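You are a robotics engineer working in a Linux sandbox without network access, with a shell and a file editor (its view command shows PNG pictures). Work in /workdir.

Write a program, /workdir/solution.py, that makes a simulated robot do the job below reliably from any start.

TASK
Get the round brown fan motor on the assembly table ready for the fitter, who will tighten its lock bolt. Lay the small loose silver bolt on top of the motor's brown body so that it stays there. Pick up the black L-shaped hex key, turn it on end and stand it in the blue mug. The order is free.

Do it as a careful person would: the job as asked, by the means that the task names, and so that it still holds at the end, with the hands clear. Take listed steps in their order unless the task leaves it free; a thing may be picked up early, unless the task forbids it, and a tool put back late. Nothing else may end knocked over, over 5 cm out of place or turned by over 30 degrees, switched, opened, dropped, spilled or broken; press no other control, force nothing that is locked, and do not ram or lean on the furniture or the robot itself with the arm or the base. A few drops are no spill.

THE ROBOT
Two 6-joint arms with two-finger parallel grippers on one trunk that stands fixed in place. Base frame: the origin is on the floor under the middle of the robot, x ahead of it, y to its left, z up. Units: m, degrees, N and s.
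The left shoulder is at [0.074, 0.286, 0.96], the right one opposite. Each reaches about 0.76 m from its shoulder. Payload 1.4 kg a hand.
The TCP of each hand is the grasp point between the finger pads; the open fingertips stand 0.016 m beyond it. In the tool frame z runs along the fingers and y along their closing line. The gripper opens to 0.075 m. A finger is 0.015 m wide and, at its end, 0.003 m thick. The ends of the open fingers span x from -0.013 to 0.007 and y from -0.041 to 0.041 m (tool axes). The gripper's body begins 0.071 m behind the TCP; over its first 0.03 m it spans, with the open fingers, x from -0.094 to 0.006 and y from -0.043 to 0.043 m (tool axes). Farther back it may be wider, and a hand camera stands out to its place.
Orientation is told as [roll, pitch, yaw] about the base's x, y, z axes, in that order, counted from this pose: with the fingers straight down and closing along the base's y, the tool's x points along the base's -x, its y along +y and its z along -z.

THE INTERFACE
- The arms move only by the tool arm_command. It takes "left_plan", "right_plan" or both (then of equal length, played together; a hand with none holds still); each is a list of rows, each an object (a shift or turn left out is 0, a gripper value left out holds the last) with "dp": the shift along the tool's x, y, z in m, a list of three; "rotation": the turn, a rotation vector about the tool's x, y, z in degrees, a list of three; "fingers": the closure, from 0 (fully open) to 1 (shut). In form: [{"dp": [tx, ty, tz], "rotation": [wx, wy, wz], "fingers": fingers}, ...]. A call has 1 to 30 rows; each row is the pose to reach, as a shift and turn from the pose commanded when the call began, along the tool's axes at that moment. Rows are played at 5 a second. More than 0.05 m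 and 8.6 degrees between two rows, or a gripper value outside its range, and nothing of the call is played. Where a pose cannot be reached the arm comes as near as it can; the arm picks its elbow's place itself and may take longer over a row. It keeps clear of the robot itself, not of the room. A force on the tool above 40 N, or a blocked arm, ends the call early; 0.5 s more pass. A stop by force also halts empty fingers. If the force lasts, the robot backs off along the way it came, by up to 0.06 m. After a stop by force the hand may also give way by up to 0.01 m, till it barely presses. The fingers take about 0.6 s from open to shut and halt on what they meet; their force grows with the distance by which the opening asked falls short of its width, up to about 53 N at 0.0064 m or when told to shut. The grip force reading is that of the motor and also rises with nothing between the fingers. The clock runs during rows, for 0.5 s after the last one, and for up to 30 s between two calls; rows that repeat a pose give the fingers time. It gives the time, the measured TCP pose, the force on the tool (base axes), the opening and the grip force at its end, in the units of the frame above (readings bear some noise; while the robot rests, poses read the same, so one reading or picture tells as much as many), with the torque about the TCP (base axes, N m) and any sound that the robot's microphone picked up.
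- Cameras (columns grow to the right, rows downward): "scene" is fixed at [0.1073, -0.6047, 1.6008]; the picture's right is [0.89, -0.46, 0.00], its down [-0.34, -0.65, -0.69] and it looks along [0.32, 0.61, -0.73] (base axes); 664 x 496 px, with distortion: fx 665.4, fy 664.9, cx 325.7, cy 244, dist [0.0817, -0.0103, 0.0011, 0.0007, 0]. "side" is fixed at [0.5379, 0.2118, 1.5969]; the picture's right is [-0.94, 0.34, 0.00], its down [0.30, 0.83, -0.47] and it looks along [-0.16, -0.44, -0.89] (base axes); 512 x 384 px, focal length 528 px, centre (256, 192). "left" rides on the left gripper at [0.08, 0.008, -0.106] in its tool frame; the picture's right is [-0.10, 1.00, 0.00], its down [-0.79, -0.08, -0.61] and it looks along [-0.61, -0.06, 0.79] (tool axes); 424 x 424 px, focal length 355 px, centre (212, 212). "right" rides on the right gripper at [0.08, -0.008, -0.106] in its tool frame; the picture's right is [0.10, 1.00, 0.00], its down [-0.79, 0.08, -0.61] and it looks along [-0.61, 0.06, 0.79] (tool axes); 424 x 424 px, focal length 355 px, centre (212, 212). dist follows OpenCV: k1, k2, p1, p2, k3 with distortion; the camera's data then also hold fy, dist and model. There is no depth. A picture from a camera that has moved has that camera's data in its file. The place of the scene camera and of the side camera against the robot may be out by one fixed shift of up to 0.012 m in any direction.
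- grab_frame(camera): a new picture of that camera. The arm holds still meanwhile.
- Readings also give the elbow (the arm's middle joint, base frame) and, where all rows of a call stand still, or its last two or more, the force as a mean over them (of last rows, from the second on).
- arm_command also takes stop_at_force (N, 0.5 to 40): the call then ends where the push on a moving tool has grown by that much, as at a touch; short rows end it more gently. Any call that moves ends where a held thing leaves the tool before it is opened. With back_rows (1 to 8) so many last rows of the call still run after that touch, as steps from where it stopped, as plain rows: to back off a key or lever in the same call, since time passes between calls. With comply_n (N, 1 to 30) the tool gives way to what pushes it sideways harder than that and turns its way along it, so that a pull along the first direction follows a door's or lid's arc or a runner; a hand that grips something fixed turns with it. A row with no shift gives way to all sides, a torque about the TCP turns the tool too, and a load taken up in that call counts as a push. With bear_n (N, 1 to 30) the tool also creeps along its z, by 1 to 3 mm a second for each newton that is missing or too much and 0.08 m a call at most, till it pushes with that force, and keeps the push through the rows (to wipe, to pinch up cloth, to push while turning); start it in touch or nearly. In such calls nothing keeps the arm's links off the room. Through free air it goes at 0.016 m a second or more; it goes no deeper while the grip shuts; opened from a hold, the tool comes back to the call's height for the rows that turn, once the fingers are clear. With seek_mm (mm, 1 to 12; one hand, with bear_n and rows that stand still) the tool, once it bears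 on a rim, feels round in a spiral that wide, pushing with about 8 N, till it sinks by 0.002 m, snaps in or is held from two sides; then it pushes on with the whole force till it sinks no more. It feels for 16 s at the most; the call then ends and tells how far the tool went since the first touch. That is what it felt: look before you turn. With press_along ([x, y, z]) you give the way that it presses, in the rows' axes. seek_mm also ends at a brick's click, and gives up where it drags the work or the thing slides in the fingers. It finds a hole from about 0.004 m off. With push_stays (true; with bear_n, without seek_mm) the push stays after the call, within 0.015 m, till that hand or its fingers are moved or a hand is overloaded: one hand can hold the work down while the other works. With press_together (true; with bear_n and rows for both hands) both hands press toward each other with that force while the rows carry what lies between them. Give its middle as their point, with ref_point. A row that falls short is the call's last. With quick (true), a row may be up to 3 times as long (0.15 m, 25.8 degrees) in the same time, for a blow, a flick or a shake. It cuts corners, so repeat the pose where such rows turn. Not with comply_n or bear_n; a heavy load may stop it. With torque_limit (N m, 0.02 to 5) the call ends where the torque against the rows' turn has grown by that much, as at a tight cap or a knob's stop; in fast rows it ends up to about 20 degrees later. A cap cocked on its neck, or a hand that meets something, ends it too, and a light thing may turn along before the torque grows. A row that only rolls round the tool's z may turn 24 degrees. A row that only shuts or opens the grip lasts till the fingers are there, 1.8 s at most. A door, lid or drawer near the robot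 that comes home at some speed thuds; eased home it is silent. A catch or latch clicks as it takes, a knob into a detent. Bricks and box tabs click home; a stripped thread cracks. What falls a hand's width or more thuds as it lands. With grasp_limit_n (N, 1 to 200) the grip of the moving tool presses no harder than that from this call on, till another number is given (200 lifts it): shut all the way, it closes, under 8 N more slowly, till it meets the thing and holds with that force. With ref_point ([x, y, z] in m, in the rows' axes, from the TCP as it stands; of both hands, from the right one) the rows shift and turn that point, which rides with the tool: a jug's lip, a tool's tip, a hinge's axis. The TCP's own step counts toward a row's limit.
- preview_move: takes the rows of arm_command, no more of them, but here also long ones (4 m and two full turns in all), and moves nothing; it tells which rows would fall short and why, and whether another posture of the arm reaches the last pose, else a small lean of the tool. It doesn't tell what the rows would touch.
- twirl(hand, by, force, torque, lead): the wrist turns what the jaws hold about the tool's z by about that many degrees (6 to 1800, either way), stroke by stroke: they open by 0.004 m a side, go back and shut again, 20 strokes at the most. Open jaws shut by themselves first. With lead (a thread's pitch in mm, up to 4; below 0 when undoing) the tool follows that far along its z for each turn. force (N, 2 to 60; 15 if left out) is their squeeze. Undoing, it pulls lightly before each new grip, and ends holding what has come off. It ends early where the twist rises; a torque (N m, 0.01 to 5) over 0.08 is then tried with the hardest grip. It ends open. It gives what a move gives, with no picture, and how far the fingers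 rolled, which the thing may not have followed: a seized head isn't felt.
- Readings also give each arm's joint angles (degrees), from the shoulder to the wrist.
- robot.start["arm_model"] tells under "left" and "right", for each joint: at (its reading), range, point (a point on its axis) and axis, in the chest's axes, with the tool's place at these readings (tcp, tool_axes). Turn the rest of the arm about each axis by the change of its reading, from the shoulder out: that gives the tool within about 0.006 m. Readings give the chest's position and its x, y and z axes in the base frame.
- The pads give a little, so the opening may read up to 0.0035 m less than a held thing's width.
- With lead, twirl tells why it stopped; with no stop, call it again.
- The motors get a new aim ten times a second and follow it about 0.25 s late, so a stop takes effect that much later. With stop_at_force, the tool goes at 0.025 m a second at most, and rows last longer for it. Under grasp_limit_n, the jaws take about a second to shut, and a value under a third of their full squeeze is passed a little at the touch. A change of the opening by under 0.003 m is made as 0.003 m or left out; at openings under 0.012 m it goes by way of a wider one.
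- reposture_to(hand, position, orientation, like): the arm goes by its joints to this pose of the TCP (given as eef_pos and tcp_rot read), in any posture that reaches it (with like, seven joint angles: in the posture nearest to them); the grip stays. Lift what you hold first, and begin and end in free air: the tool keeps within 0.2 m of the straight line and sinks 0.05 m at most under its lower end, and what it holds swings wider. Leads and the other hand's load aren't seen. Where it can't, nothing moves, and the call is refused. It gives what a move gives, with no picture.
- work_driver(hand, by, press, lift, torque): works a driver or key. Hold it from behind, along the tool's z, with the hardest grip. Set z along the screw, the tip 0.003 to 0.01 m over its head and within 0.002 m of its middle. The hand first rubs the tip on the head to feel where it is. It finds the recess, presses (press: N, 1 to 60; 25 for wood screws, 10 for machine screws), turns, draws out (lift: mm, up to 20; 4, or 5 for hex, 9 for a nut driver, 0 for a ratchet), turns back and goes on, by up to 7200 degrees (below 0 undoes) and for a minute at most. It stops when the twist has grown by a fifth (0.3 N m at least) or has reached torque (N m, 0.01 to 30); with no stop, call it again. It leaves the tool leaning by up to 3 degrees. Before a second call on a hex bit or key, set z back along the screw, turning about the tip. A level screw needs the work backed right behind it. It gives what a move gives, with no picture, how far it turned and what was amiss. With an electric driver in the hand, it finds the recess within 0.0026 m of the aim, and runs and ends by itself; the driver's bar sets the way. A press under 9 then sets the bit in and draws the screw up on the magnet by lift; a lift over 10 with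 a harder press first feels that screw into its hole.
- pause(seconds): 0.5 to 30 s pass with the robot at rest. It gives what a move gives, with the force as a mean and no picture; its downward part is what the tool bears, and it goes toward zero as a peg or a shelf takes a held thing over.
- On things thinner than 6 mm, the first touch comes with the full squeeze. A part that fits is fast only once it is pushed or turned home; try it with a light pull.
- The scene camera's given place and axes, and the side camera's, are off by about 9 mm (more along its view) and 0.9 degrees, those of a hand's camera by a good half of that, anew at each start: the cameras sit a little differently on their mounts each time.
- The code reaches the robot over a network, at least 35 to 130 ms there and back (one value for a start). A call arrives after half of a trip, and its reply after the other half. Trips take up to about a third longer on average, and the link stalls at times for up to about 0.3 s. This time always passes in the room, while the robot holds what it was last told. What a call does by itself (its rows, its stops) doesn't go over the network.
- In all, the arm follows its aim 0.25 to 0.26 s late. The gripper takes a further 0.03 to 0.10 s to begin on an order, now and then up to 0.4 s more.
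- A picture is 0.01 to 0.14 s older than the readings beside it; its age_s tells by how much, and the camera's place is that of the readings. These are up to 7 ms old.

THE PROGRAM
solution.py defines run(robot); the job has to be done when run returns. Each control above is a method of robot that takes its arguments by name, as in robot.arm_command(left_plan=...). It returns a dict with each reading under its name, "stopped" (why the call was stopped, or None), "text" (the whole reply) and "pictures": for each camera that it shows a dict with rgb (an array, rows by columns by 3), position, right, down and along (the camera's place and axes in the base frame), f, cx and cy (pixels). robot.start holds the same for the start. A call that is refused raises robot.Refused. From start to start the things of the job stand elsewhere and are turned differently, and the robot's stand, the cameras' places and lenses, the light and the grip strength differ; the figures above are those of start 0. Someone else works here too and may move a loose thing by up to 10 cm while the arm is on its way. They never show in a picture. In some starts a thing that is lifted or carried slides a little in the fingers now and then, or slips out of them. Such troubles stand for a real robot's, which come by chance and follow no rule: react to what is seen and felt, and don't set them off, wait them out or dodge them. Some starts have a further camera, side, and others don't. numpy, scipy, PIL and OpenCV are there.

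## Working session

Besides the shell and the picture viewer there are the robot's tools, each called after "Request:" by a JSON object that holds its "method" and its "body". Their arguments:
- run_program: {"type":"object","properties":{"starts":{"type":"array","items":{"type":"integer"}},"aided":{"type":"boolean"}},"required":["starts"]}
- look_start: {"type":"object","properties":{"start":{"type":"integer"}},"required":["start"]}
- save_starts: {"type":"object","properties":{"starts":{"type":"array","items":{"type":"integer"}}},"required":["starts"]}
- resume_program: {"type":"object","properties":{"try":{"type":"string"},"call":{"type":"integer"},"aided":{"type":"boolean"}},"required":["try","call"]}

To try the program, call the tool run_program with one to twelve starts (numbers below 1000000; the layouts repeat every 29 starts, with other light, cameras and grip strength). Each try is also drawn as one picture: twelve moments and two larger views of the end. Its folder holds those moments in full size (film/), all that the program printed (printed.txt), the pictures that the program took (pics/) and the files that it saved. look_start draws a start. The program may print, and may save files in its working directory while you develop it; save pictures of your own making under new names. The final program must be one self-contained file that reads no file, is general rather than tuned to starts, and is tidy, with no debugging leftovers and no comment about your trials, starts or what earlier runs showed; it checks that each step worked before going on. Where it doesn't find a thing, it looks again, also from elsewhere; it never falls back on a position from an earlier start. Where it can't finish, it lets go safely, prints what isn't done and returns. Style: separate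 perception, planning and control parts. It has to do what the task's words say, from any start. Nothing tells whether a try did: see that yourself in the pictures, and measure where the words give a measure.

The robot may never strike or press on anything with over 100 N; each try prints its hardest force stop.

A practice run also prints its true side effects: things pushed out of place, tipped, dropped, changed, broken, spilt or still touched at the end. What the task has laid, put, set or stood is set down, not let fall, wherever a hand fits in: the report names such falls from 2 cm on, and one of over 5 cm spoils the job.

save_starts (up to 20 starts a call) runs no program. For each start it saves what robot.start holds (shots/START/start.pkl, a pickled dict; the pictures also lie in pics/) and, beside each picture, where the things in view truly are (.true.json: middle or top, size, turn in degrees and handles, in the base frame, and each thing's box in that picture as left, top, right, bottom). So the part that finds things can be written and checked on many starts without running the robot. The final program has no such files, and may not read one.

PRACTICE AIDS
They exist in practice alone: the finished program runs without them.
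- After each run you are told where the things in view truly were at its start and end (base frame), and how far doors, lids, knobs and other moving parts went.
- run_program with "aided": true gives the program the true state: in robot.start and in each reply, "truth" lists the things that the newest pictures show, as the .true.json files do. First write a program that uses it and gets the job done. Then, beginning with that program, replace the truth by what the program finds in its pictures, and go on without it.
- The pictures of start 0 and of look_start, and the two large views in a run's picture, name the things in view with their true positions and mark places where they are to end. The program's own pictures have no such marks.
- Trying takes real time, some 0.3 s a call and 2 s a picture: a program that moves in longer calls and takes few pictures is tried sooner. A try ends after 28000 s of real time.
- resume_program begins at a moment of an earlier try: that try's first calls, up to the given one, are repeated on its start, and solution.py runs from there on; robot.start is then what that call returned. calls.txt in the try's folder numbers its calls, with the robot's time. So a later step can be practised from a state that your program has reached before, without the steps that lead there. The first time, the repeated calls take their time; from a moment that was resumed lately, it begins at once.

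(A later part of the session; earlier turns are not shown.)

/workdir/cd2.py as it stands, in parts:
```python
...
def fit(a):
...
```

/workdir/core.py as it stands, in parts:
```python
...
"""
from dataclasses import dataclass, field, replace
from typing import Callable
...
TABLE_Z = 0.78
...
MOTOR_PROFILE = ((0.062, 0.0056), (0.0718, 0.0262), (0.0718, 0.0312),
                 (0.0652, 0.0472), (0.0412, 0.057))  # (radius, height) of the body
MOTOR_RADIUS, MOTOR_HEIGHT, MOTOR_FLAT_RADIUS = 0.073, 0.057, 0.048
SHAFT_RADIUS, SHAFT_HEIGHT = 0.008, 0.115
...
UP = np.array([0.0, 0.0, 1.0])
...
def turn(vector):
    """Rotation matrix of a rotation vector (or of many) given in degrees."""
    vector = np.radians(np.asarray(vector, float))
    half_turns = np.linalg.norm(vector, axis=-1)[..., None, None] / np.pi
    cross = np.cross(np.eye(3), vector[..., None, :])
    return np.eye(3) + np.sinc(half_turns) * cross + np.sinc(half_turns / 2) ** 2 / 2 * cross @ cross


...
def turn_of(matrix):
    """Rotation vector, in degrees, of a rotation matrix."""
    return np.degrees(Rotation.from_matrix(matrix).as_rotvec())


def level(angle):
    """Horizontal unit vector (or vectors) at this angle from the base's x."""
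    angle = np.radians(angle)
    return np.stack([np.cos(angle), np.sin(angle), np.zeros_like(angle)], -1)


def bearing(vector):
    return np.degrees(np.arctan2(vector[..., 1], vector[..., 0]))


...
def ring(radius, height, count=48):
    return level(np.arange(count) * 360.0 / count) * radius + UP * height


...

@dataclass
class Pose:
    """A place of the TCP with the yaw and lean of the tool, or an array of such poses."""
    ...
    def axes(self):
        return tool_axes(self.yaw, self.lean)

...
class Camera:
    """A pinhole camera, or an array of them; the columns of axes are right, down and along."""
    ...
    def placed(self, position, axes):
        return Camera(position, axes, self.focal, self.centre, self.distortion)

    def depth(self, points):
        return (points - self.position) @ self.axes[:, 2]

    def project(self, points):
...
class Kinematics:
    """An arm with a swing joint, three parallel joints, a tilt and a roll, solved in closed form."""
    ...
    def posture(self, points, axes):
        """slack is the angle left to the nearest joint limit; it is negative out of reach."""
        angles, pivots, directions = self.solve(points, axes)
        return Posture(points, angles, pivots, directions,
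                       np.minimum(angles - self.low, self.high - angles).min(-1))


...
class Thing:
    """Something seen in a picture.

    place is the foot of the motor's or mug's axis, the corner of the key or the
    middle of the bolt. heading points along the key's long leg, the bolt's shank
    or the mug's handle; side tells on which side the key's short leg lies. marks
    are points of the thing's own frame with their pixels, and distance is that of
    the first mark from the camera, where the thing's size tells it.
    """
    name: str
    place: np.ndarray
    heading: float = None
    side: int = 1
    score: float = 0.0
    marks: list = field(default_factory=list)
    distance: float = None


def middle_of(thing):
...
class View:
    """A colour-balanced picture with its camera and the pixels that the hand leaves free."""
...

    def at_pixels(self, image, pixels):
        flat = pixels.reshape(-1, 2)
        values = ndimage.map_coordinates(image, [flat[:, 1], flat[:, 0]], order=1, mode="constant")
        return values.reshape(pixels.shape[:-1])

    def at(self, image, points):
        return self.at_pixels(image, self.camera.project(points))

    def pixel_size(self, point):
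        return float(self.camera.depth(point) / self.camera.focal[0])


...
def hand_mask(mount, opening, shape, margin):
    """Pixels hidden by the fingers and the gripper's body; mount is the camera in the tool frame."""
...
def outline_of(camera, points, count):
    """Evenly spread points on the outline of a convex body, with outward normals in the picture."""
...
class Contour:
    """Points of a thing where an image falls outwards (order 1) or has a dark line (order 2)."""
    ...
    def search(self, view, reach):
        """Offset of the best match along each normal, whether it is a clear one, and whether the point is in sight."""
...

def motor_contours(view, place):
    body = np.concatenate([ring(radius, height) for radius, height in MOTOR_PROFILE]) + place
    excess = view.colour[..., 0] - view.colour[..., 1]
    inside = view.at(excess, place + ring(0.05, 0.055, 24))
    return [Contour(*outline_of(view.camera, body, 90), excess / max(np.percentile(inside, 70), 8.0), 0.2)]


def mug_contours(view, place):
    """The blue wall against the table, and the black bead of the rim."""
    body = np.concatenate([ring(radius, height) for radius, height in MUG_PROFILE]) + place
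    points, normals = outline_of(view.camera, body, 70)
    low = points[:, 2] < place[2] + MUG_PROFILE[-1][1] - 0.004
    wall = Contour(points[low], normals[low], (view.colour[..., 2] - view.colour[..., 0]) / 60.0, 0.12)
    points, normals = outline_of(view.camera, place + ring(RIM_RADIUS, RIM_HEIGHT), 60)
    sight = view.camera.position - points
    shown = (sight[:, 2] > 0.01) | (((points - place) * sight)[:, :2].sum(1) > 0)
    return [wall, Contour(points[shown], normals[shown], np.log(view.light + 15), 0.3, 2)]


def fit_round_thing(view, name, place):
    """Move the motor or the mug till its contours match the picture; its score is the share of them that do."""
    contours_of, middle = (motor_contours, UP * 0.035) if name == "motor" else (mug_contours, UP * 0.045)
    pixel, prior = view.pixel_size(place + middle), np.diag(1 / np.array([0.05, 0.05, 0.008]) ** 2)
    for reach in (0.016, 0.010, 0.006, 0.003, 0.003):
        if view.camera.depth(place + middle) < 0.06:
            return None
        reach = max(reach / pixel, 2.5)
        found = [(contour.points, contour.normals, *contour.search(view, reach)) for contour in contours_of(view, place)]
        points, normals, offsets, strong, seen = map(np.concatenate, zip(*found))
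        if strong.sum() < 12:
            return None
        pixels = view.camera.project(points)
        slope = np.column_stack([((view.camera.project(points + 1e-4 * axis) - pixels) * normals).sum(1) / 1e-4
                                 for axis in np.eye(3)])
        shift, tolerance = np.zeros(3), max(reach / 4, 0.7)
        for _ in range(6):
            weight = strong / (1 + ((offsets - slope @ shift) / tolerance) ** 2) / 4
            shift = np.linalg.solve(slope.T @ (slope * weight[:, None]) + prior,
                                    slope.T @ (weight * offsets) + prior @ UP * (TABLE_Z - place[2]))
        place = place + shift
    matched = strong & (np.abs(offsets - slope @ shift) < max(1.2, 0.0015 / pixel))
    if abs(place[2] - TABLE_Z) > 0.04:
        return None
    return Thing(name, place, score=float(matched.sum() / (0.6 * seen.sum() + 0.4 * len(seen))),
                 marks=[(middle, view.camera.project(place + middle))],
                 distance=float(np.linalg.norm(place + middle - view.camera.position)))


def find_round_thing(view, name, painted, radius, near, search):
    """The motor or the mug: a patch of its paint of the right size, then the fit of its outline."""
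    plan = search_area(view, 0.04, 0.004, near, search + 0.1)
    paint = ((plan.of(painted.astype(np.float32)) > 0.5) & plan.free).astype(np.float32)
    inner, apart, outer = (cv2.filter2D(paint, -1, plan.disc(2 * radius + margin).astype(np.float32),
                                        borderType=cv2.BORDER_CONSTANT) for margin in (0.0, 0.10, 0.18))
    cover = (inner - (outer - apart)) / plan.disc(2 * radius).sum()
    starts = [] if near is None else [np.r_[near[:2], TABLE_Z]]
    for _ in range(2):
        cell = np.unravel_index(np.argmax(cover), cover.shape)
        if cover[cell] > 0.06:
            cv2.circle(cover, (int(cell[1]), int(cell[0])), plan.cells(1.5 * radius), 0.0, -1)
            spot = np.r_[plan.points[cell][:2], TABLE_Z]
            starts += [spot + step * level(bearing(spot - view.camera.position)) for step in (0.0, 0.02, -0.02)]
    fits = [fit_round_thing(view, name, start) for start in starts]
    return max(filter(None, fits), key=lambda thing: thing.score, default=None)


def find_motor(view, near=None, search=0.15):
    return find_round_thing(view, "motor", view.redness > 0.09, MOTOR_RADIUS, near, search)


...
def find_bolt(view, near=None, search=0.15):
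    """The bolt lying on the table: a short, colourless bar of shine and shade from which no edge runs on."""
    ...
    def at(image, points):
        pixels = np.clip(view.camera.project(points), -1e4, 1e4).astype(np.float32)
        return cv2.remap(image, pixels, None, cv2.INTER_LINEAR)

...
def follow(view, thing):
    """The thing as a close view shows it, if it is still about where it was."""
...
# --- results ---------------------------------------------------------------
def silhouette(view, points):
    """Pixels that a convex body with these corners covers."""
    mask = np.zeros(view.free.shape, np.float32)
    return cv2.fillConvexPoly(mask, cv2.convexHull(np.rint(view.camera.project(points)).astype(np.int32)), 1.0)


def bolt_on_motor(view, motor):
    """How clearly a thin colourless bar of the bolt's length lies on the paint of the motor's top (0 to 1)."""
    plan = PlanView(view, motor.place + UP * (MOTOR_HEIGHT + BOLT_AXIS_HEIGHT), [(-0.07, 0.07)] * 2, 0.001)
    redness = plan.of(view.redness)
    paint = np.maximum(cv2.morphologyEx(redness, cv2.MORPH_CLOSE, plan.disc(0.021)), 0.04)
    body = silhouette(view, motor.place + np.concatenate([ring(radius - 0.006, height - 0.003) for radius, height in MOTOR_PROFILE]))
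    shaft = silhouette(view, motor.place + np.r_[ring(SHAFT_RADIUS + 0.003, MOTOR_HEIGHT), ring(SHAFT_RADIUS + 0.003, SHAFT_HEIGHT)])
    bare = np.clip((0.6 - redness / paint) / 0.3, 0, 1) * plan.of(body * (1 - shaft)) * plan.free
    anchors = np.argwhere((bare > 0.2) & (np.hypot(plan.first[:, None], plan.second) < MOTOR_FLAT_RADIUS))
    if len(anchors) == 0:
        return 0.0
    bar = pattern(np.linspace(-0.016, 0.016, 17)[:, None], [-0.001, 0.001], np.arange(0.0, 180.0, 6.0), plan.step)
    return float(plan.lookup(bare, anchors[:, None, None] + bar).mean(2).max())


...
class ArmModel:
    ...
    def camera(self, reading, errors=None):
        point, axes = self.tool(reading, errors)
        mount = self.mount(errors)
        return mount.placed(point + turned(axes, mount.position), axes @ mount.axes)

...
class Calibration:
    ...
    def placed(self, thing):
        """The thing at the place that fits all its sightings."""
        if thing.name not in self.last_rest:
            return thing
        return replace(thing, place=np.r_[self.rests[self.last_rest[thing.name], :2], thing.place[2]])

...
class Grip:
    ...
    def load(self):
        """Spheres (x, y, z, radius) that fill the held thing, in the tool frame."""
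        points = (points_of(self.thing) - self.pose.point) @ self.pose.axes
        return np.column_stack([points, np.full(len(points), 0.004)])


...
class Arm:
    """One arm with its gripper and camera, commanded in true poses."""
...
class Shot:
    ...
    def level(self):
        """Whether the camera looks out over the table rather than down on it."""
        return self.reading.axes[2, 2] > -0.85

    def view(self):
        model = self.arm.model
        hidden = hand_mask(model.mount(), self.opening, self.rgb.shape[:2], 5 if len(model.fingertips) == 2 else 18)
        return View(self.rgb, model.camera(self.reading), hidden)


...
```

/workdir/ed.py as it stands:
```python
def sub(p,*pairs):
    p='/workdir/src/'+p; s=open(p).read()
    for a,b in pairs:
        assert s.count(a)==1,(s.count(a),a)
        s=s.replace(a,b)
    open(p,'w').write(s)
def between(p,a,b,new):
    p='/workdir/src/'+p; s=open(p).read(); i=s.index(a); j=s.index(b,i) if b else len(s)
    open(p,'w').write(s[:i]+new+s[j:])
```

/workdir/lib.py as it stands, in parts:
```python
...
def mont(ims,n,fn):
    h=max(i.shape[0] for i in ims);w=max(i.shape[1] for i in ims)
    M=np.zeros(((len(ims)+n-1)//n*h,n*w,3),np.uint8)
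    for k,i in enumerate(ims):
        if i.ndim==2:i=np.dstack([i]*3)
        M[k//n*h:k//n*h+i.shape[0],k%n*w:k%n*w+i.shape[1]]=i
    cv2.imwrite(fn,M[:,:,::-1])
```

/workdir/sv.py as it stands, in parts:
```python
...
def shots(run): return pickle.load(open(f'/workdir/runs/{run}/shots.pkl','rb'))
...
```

View /workdir/view/a.png

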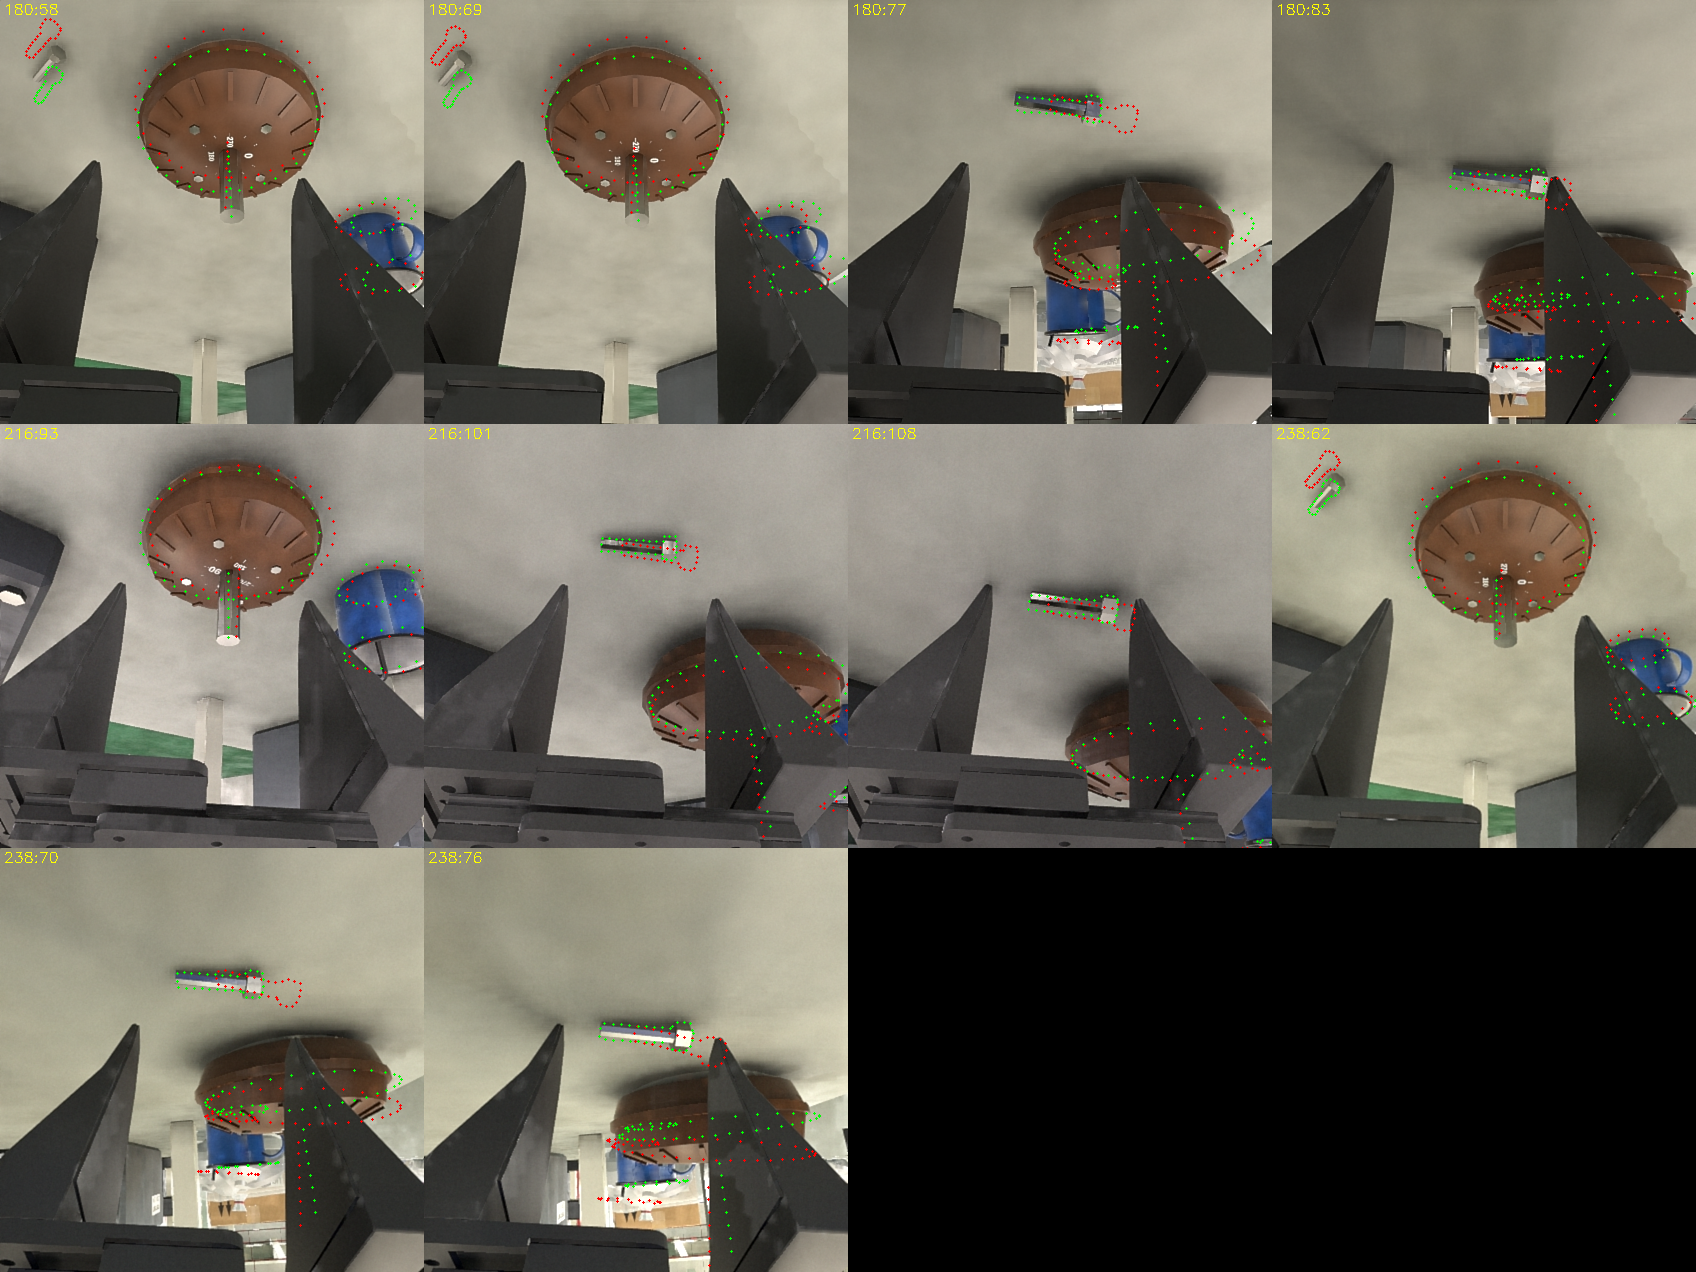

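```bash
cd /workdir && cat > pnp.py <<'E'
"true camera pose of single pictures from the motor's outline and shaft, the mug and the bolt"
import pickle,sv,lib,sys
from core import *
np.set_printoptions(precision=1,suppress=True,linewidth=200)
def shaft_contour(view,place):
    ex=view.colour[...,0]-view.colour[...,1]; inside=max(np.percentile(view.at(ex,place+ring(.05,.055,24)),70),8.)
    pts,nr=outline_of(view.camera,place+np.r_[ring(.0075,.066),ring(.0075,.115)],50)
    body=silhouette(view,place+np.concatenate([ring(r-.004,h) for r,h in MOTOR_PROFILE]))
    ok=(view.at(body,pts)>.99)&(pts[:,2]>place[2]+.068)
    return Contour(pts[ok],nr[ok],-ex/inside,.15)
def pose(s,cam0,extra):
    x=np.zeros(6); mp=s['truth']['motor'][0]; mk=lambda x:cam0.placed(cam0.position+x[:3]*1e-3,turn(x[3:])@cam0.axes)
    hid=hand_mask(Camera(*s['mount']),s['opening'],(424,424),5); v=View(s['rgb'],cam0,hid)
    t=find_motor(v,mp)
    if t is None: return None
    x[:3]=(mp-t.place)*1e3
    for reach in(10,10,7,5,3,3):
        v.camera=mk(x); F=[(c.points,c.normals,*c.search(v,reach)) for c in motor_contours(v,mp)+[shaft_contour(v,mp)] if len(c.points)]
        P,N,off,st,_=map(np.concatenate,zip(*F)); tg=v.camera.project(P)+N*off[:,None]
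        f=lambda x:np.concatenate([((mk(x).project(P)-tg)*N).sum(1)*st]+[3*(mk(x).project(p)-u) for p,u in extra]+[x/np.r_[30,30,30,9,9,9]])
        r=least_squares(f,x,loss='soft_l1'); x=r.x
    return mk(x),np.sqrt(2*r.cost/st.sum())
run=sys.argv[1]; hand='right'; log=pickle.load(open(f'runs/{run}/log.pkl','rb')); K=Kinematics(log[0][2],hand); ims=[]
class R: start=log[0][2]
arm=Arm(R,hand)
for s in sv.shots(run):
    if s['hand']!=hand or s['i']>int(sys.argv[2]) or 'bolt' not in s['truth']: continue
    v=sv.view(s); b=find_bolt(v,s['truth']['bolt'][0],.05) if not s.get('confirm') else s['found'] and follow(v,Thing('bolt',*s['found'][:2]))
    if not b: continue
    o=pose(s,v.camera,[(s['truth']['bolt'][0]*[1,1,0]+UP*.784,b.marks[0][1])])
    if o is None: continue
    cam,rms=o; m=Camera(*s['mount']); ax=cam.axes@m.axes.T; pt=cam.position-ax@m.position
    P=K.posture(*s['read']); sw=P.joints[0]; B=np.array([level(sw),level(sw+90),UP])
    print(s['i'],s['name'],P.joints.round(0),'rms',round(rms,1),'dp(out,side,up)',B@(pt-s['read'][0])*1e3,'rot',B@turn_of(ax@s['read'][1].T),'online-true',B@turn_of(v.camera.axes@cam.axes.T))
    im=s['rgb'].copy()
    for u in cam.project(np.r_[np.r_[ring(.0718,.032,36),np.linspace(.057,.115,8)[:,None]*UP]+s['truth']['motor'][0],np.r_[ring(.043,.0785,16),ring(.037,0,16)]+s['truth']['mug'][0]]):
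        if abs(u).max()<1e3: cv2.circle(im,tuple(np.rint(u).astype(int)),1,(0,255,0),-1)
    ims.append(cv2.resize(im,None,fx=.8,fy=.8,interpolation=cv2.INTER_AREA))
lib.mont(ims[:10],5,'view/a.png')
E
python3 pnp.py 017_start180 95; python3 pnp.py 020_start238 170
```

```text
58 motor [ 30. -59.  54.  74.   0.  -1.] rms 0.5 dp(out,side,up) [ -2.7 -12.6  -5.6] rot [ 1.   6.9 -1.6] online-true [-2.1 -5.   0.9]
60 bolt [ 16. -45.  47.  62.   1.  -1.] rms 0.7 dp(out,side,up) [-8.3 -4.9 -7. ] rot [ 0.9  8.9 -1.4] online-true [-2.  -7.1  0.6]
67 bolt [ 13. -47.  46.  74.   2.  -1.] rms 0.6 dp(out,side,up) [-9.2 -5.6 -4.2] rot [ 1.3  7.8 -1.9] online-true [-2.4 -5.9  1.2]
69 motor [ 31. -59.  55.  74.   2.  -1.] rms 0.5 dp(out,side,up) [ -2.7 -12.1  -6.5] rot [ 1.   7.1 -1.7] online-true [-1.9 -5.   0.4]
71 bolt [ 15. -46.  42.  76.   1.  -2.] rms 0.6 dp(out,side,up) [-9.8 -2.3 -3.2] rot [ 0.6  8.  -1.9] online-true [-1.  -5.9 -0.4]
73 bolt [ 12. -30.  30.  75.  22. -61.] rms 1.0 dp(out,side,up) [-17.3  -2.3 -16.6] rot [ 2.7  8.7 -0.7] online-true [-3.7 -5.4 -1.8]
77 bolt [ 10. -29.  31.  76.  30. -71.] rms 0.9 dp(out,side,up) [-18.   -1.4 -16.9] rot [ 2.4  8.2 -0.9] online-true [-3.5 -4.7 -1.5]
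83 bolt [ 10. -30.  41.  64.  29. -67.] rms 1.2 dp(out,side,up) [-16.3  -2.9 -13.6] rot [ 2.3  7.4 -1.4] online-true [-2.9 -4.  -1.1]
62 motor [ 31. -59.  53.  75.   0.  -0.] rms 0.5 dp(out,side,up) [ -2.6 -12.6  -4.7] rot [ 0.7  7.2 -1.3] online-true [-1.8 -5.1  0.6]
64 bolt [ 16. -41.  35.  79.   1.  -1.] rms 0.8 dp(out,side,up) [-16.3  -1.8  -4.4] rot [-0.1  7.2 -2.1] online-true [-0.9 -5.1  1.5]
66 bolt [  9. -32.  38.  69.  33. -66.] rms 1.3 dp(out,side,up) [-15.2  -1.6 -14.1] rot [ 2.3  7.4 -0.2] online-true [-3.7 -6.5  2.3]
70 bolt [  8. -28.  31.  75.  34. -70.] rms 1.1 dp(out,side,up) [-17.8  -2.  -14.1] rot [ 2.4  7.5 -0.2] online-true [-3.6 -6.8  2.4]
76 bolt [  9. -23.  28.  76.  35. -74.] rms 1.3 dp(out,side,up) [-19.3  -8.3  -9.4] rot [ 0.9  7.7 -0.7] online-true [-3.5 -7.   3.8]
85 bolt [  7. -17.  16.  91.  38. -87.] rms 1.9 dp(out,side,up) [-57.6 134.6 -20.1] rot [18.3 -6.  20.3] online-true [-21.2   4.9 -16.6]
93 bolt [  7. -17.  15.  85.  38. -76.] rms 1.3 dp(out,side,up) [-24.5  -9.1 -11.6] rot [ 1.2  8.2 -1.1] online-true [-4.6 -8.1  5. ]
112 motor [ 31. -59.  53.  77.   4.   5.] rms 0.5 dp(out,side,up) [ -2.  -11.9  -4.1] rot [ 1.   7.2 -1.1] online-true [-4.9 -4.3  4.3]
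114 bolt [ 14. -44.  38.  76.   3.   4.] rms 0.7 dp(out,side,up) [-12.8  -2.   -5.8] rot [ 0.3  7.2 -1.1] online-true [-4.5 -4.4  3.9]
116 motor [ 30. -60.  56.  73.   4.   4.] rms 0.6 dp(out,side,up) [ -3.  -12.6  -5.8] rot [ 1.   6.9 -0.9] online-true [-5.3 -4.1  3.5]
118 bolt [ 14. -44.  39.  76.   4.   3.] rms 0.7 dp(out,side,up) [-9.6 -4.4 -6.3] rot [1.3 7.7 0.2] online-true [-5.6 -5.   2.3]
120 bolt [ 11. -32.  36.  70.  25. -55.] rms 1.1 dp(out,side,up) [-22.8 -15.8   3.7] rot [-2.4  8.  -0.5] online-true [-1.7 -6.2  3. ]
128 bolt [ 11. -38.  45.  64.  30. -59.] rms 1.0 dp(out,side,up) [-10.9  -2.8 -13.1] rot [2.4 8.  0.8] online-true [-6.7 -6.6  1.5]
135 motor [ 30. -63.  57.  71.   4.   2.] rms 0.5 dp(out,side,up) [ -2.5 -13.2  -5.9] rot [ 1.   6.9 -0.7] online-true [-5.3 -4.1  2.5]
137 bolt [ 16. -45.  43.  74.   4.   2.] rms 0.8 dp(out,side,up) [-13.3  -1.4  -3.7] rot [-0.2  6.4 -1.7] online-true [-4.  -3.5  4. ]
139 bolt [ 12. -32.  36.  71.  25. -56.] rms 0.9 dp(out,side,up) [-15.7  -0.2 -13.9] rot [1.9 6.8 0. ] online-true [-5.9 -5.   2.3]
147 bolt [  9. -41.  53.  57.  35. -58.] rms 2.8 dp(out,side,up) [-29.  -37.  -31.4] rot [ 8.4  3.  -4.9] online-true [-12.4  -1.5   6.5]
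151 bolt [ 10. -30.  33.  76.  27. -66.] rms 1.0 dp(out,side,up) [-16.5  -5.6 -13.3] rot [ 2.2  8.2 -0.1] online-true [-6.  -6.4  2.7]
158 bolt [ 11. -23.  26.  79.  28. -76.] rms 1.1 dp(out,side,up) [-20.7  -7.9 -12.6] rot [ 2.3  8.9 -0. ] online-true [-6.  -7.2  2.8]
166 bolt [ 11. -24.  28.  75.  27. -71.] rms 1.2 dp(out,side,up) [-20.2  -4.2 -13.7] rot [ 2.3  7.6 -0.6] online-true [-6.  -5.8  3.2]Traceback (most recent call last):
  File "/workdir/pnp.py", line 28, in <module>
    v=sv.view(s); b=find_bolt(v,s['truth']['bolt'][0],.05) if not s.get('confirm') else s['found'] and follow(v,Thing('bolt',*s['found'][:2]))
                                                                                                       ~~~~~~^^^^^^^^^^^^^^^^^^^^^^^^^^^^^^^^^
  File "/workdir/core.py", line 782, in follow
    seen, fit = refine_bolt(view, thing)
                ~~~~~~~~~~~^^^^^^^^^^^^^
  File "/workdir/core.py", line 713, in refine_bolt
    rough = [best_near(bolt.place, bolt.heading + flip, 1.0, np.linspace(-0.005, 0.005, 15), np.linspace(-24.0, 24.0, 15),
                                   ~~~~~~~~~~~~~^~~~~~
TypeError: unsupported operand type(s) for +: 'NoneType' and 'float'
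```

View /workdir/view/a.png

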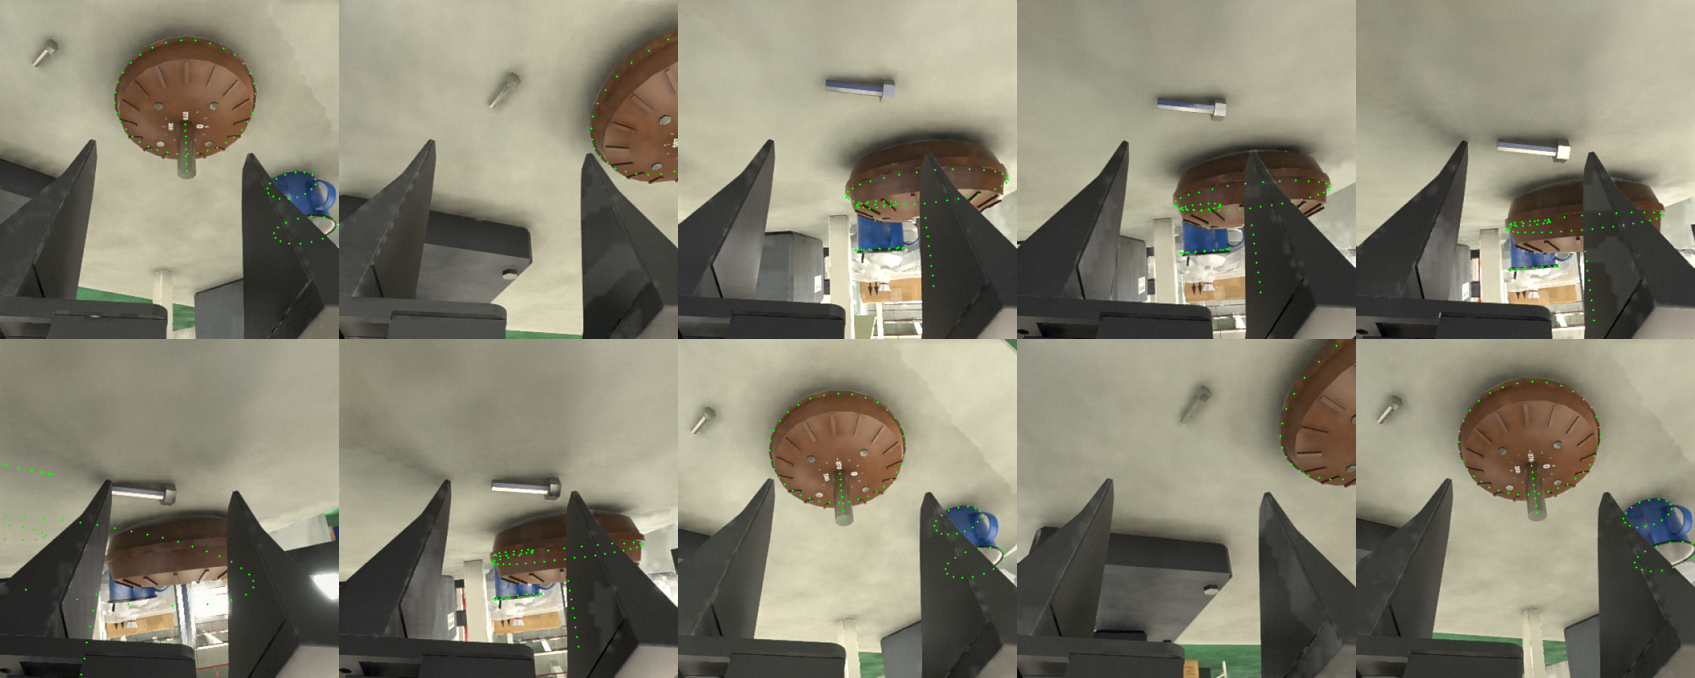

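```bash
cd /workdir && cp -r src src_v3
cat > e.py <<'E'
from ed import *
sub('00_head.py',("from dataclasses import","from copy import copy\nfrom dataclasses import"))
sub('20_perception.py',
('''    are points of the thing's own frame with their pixels, and distance is that of
    the first mark from the camera, where the thing's size tells it.
''','''    are points of the thing's own frame with their pixels. Where the thing's size and
    shape tell it, distance is that of the first mark from the camera, and upright is
    the thing's axis in the camera's frame with the doubt about it in degrees.
'''),
("    distance: float = None\n","    distance: float = None\n    upright: tuple = None\n"),
('''    def at_pixels(self''','''    def turned_about(self, point, rotation):
        """The same picture with its camera swung round a point."""
        other = copy(self)
        other.camera = self.camera.placed(point + rotation @ (self.camera.position - point), rotation @ self.camera.axes)
        return other

    def at_pixels(self'''),
('''def silhouette(view, points):
    """Pixels that a convex body with these corners covers."""
    mask = np.zeros(view.free.shape, np.float32)
    return cv2.fillConvexPoly(mask, cv2.convexHull(np.rint(view.camera.project(points)).astype(np.int32)), 1.0)


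''',''),
('''@dataclass
class Contour:''','''def silhouette(view, points):
    """Pixels that a convex body with these corners covers."""
    mask = np.zeros(view.free.shape, np.float32)
    return cv2.fillConvexPoly(mask, cv2.convexHull(np.rint(view.camera.project(points)).astype(np.int32)), 1.0)


def motor_body(place, inset=0.0):
    return place + np.concatenate([ring(radius - inset, height - inset / 2) for radius, height in MOTOR_PROFILE])


def motor_shaft(place, margin=0.0):
    return place + np.r_[ring(SHAFT_RADIUS + margin, MOTOR_HEIGHT), ring(SHAFT_RADIUS + margin, SHAFT_HEIGHT)]


@dataclass
class Contour:'''),
('''    body = silhouette(view, motor.place + np.concatenate([ring(radius - 0.006, height - 0.003) for radius, height in MOTOR_PROFILE]))
    shaft = silhouette(view, motor.place + np.r_[ring(SHAFT_RADIUS + 0.003, MOTOR_HEIGHT), ring(SHAFT_RADIUS + 0.003, SHAFT_HEIGHT)])
''','''    body, shaft = silhouette(view, motor_body(motor.place, 0.006)), silhouette(view, motor_shaft(motor.place, 0.003))
'''))
between('20_perception.py','def motor_contours','def mug_contours','''def motor_contours(view, place):
    """The brown body against the table, and the bare shaft against the body."""
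    excess = view.colour[..., 0] - view.colour[..., 1]
    paint = excess / max(np.percentile(view.at(excess, place + ring(0.05, 0.055, 24)), 70), 8.0)
    points, normals = outline_of(view.camera, motor_shaft(place), 30)
    shown = (view.at(silhouette(view, motor_body(place, 0.004)), points) > 0.99) & (points[:, 2] > place[2] + MOTOR_HEIGHT + 0.008)
    return [Contour(*outline_of(view.camera, motor_body(place), 90), paint, 0.2),
            Contour(points[shown], normals[shown], -paint, 0.15)]


''')
between('20_perception.py','def fit_round_thing','def find_round_thing','''def fit_round_thing(view, name, place):
    """Shift and tilt the motor or the mug till its contours match the picture; its score is the share of them that do."""
    contours_of, middle = (motor_contours, UP * 0.035) if name == "motor" else (mug_contours, UP * 0.045)
    pixel, tilt = view.pixel_size(place + middle), np.zeros(2)
    for reach, tilt_spread in ((0.016, 0.3), (0.010, 1.0), (0.006, 4.0), (0.004, 4.0), (0.003, 4.0), (0.003, 4.0)):
        if view.camera.depth(place + middle) < 0.06:
            return None
        reach, prior = max(reach / pixel, 2.5), np.diag(1 / np.array([0.05, 0.05, 0.008, tilt_spread, tilt_spread]) ** 2)
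        found = [(contour.points, contour.normals, *contour.search(view, reach)) for contour in contours_of(view, place)]
        points, normals, offsets, strong, seen = map(np.concatenate, zip(*found))
        if strong.sum() < 12:
            return None
        pixels = view.camera.project(points)
        motions = [*np.eye(3), *(np.cross(np.radians(axis), points - place - middle) for axis in np.eye(3)[:2])]
        slope = np.column_stack([((view.camera.project(points + 1e-4 * motion) - pixels) * normals).sum(1) / 1e-4
                                 for motion in motions])
        step, tolerance = np.zeros(5), max(reach / 4, 0.7)
        for _ in range(6):
            weight = strong / (1 + ((offsets - slope @ step) / tolerance) ** 2) / 4
            doubt = np.linalg.inv(slope.T @ (slope * weight[:, None]) + prior)
            step = doubt @ (slope.T @ (weight * offsets) - prior @ np.r_[0.0, 0.0, place[2] - TABLE_Z, tilt])
        place, tilt = place + step[:3], tilt + step[3:]
        view = view.turned_about(place + middle, turn(-np.r_[step[3:], 0.0]))
    matched = strong & (np.abs(offsets - slope @ step) < max(1.2, 0.0015 / pixel))
    if abs(place[2] - TABLE_Z) > 0.04:
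        return None
    return Thing(name, place, score=float(matched.sum() / (0.6 * seen.sum() + 0.4 * len(seen))),
                 marks=[(middle, view.camera.project(place + middle))],
                 distance=float(np.linalg.norm(place + middle - view.camera.position)),
                 upright=(UP @ view.camera.axes, float(np.sqrt(np.trace(doubt[3:, 3:])))))


''')
E
python3 e.py && python3 build.py dev && time OMP_NUM_THREADS=1 python3 cd1.py && cat > d1.py <<'E'
import pickle,cd2
from core import *
np.set_printoptions(precision=2,suppress=True,linewidth=200)
D=pickle.load(open('caldata.pkl','rb')); L=[]
for d in D:
    if len(d['S'])<6: continue
    c,n,x=cd2.fit((d,'')); m=d['model']
    if c/n>1.2: continue
    for i,rd,t,p,h in d['S']:
        if t.upright:
            cam=m.camera(rd,x[:15]); u=cam.axes@t.upright[0]; f=level(bearing(p-cam.position)); s=p+.04*UP-cam.position
            L.append((t.name=='mug',np.degrees(np.arcsin(-s[2]/np.linalg.norm(s))),t.distance,t.score,t.upright[1],np.degrees(u@f),np.degrees(u@np.cross(UP,f))))
L=np.array(L)
for k in(0,1):
    for lo,hi in((0,1),(1,1.5),(1.5,2),(2,3),(3,9)):
      for e0,e1 in((0,30),(30,45),(45,90)):
        A=L[(L[:,0]==k)&(L[:,4]>=lo)&(L[:,4]<hi)&(L[:,1]>=e0)&(L[:,1]<e1)]
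        if len(A)>2: print('mug' if k else 'motor','doubt',lo,'elev',e0,len(A),'score',A[:,3].mean().round(2),'mean',A[:,5:].mean(0),'std',A[:,5:].std(0),'max',np.abs(A[:,5:]).max(0))
E
OMP_NUM_THREADS=1 python3 d1.py
```

```text
80 1176
motor doubt 0 elev 30 44 score 0.78 mean [-0.48 -0.47] std [1.22 0.57] max [4.74 1.81]
motor doubt 1 elev 0 3 score 0.81 mean [1.19 0.07] std [0.2  0.37] max [1.44 0.52]
motor doubt 1 elev 30 32 score 0.88 mean [-0.24 -0.3 ] std [0.82 0.58] max [2.55 1.48]
motor doubt 1 elev 45 22 score 0.9 mean [-0.45 -0.15] std [0.44 0.66] max [1.13 1.07]
motor doubt 1.5 elev 30 19 score 0.84 mean [0.59 0.2 ] std [0.44 0.61] max [1.15 1.34]
motor doubt 1.5 elev 45 3 score 0.74 mean [-0.23  0.48] std [0.09 0.13] max [0.32 0.66]
motor doubt 2 elev 0 9 score 0.66 mean [0.79 0.62] std [0.5  0.86] max [1.76 1.45]
motor doubt 2 elev 30 25 score 0.7 mean [0.44 0.08] std [0.73 0.52] max [2.41 1.07]
motor doubt 3 elev 0 4 score 0.59 mean [0.2  0.13] std [0.76 0.54] max [1.24 0.78]
motor doubt 3 elev 30 7 score 0.59 mean [ 0.36 -0.53] std [0.62 1.13] max [1.47 2.64]
mug doubt 0 elev 0 40 score 0.97 mean [-0.37 -0.09] std [0.28 0.4 ] max [1.16 1.03]
mug doubt 0 elev 30 80 score 0.92 mean [-0.19  0.  ] std [0.36 0.53] max [1.04 1.15]
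mug doubt 0 elev 45 27 score 0.96 mean [0.03 0.08] std [0.25 0.47] max [0.63 1.12]
mug doubt 1 elev 0 19 score 0.78 mean [-0.54  0.06] std [1.72 0.51] max [4.87 1.08]
mug doubt 1 elev 30 23 score 0.83 mean [-0.3   0.18] std [0.35 0.53] max [1.11 1.32]
mug doubt 1.5 elev 0 3 score 0.66 mean [-0.85 -0.35] std [0.21 1.  ] max [1.02 1.72]
mug doubt 1.5 elev 30 8 score 0.67 mean [-0.03  0.21] std [0.25 0.31] max [0.49 0.71]
real	1m32.978s
user	2m45.384s
sys	0m1.375s
```

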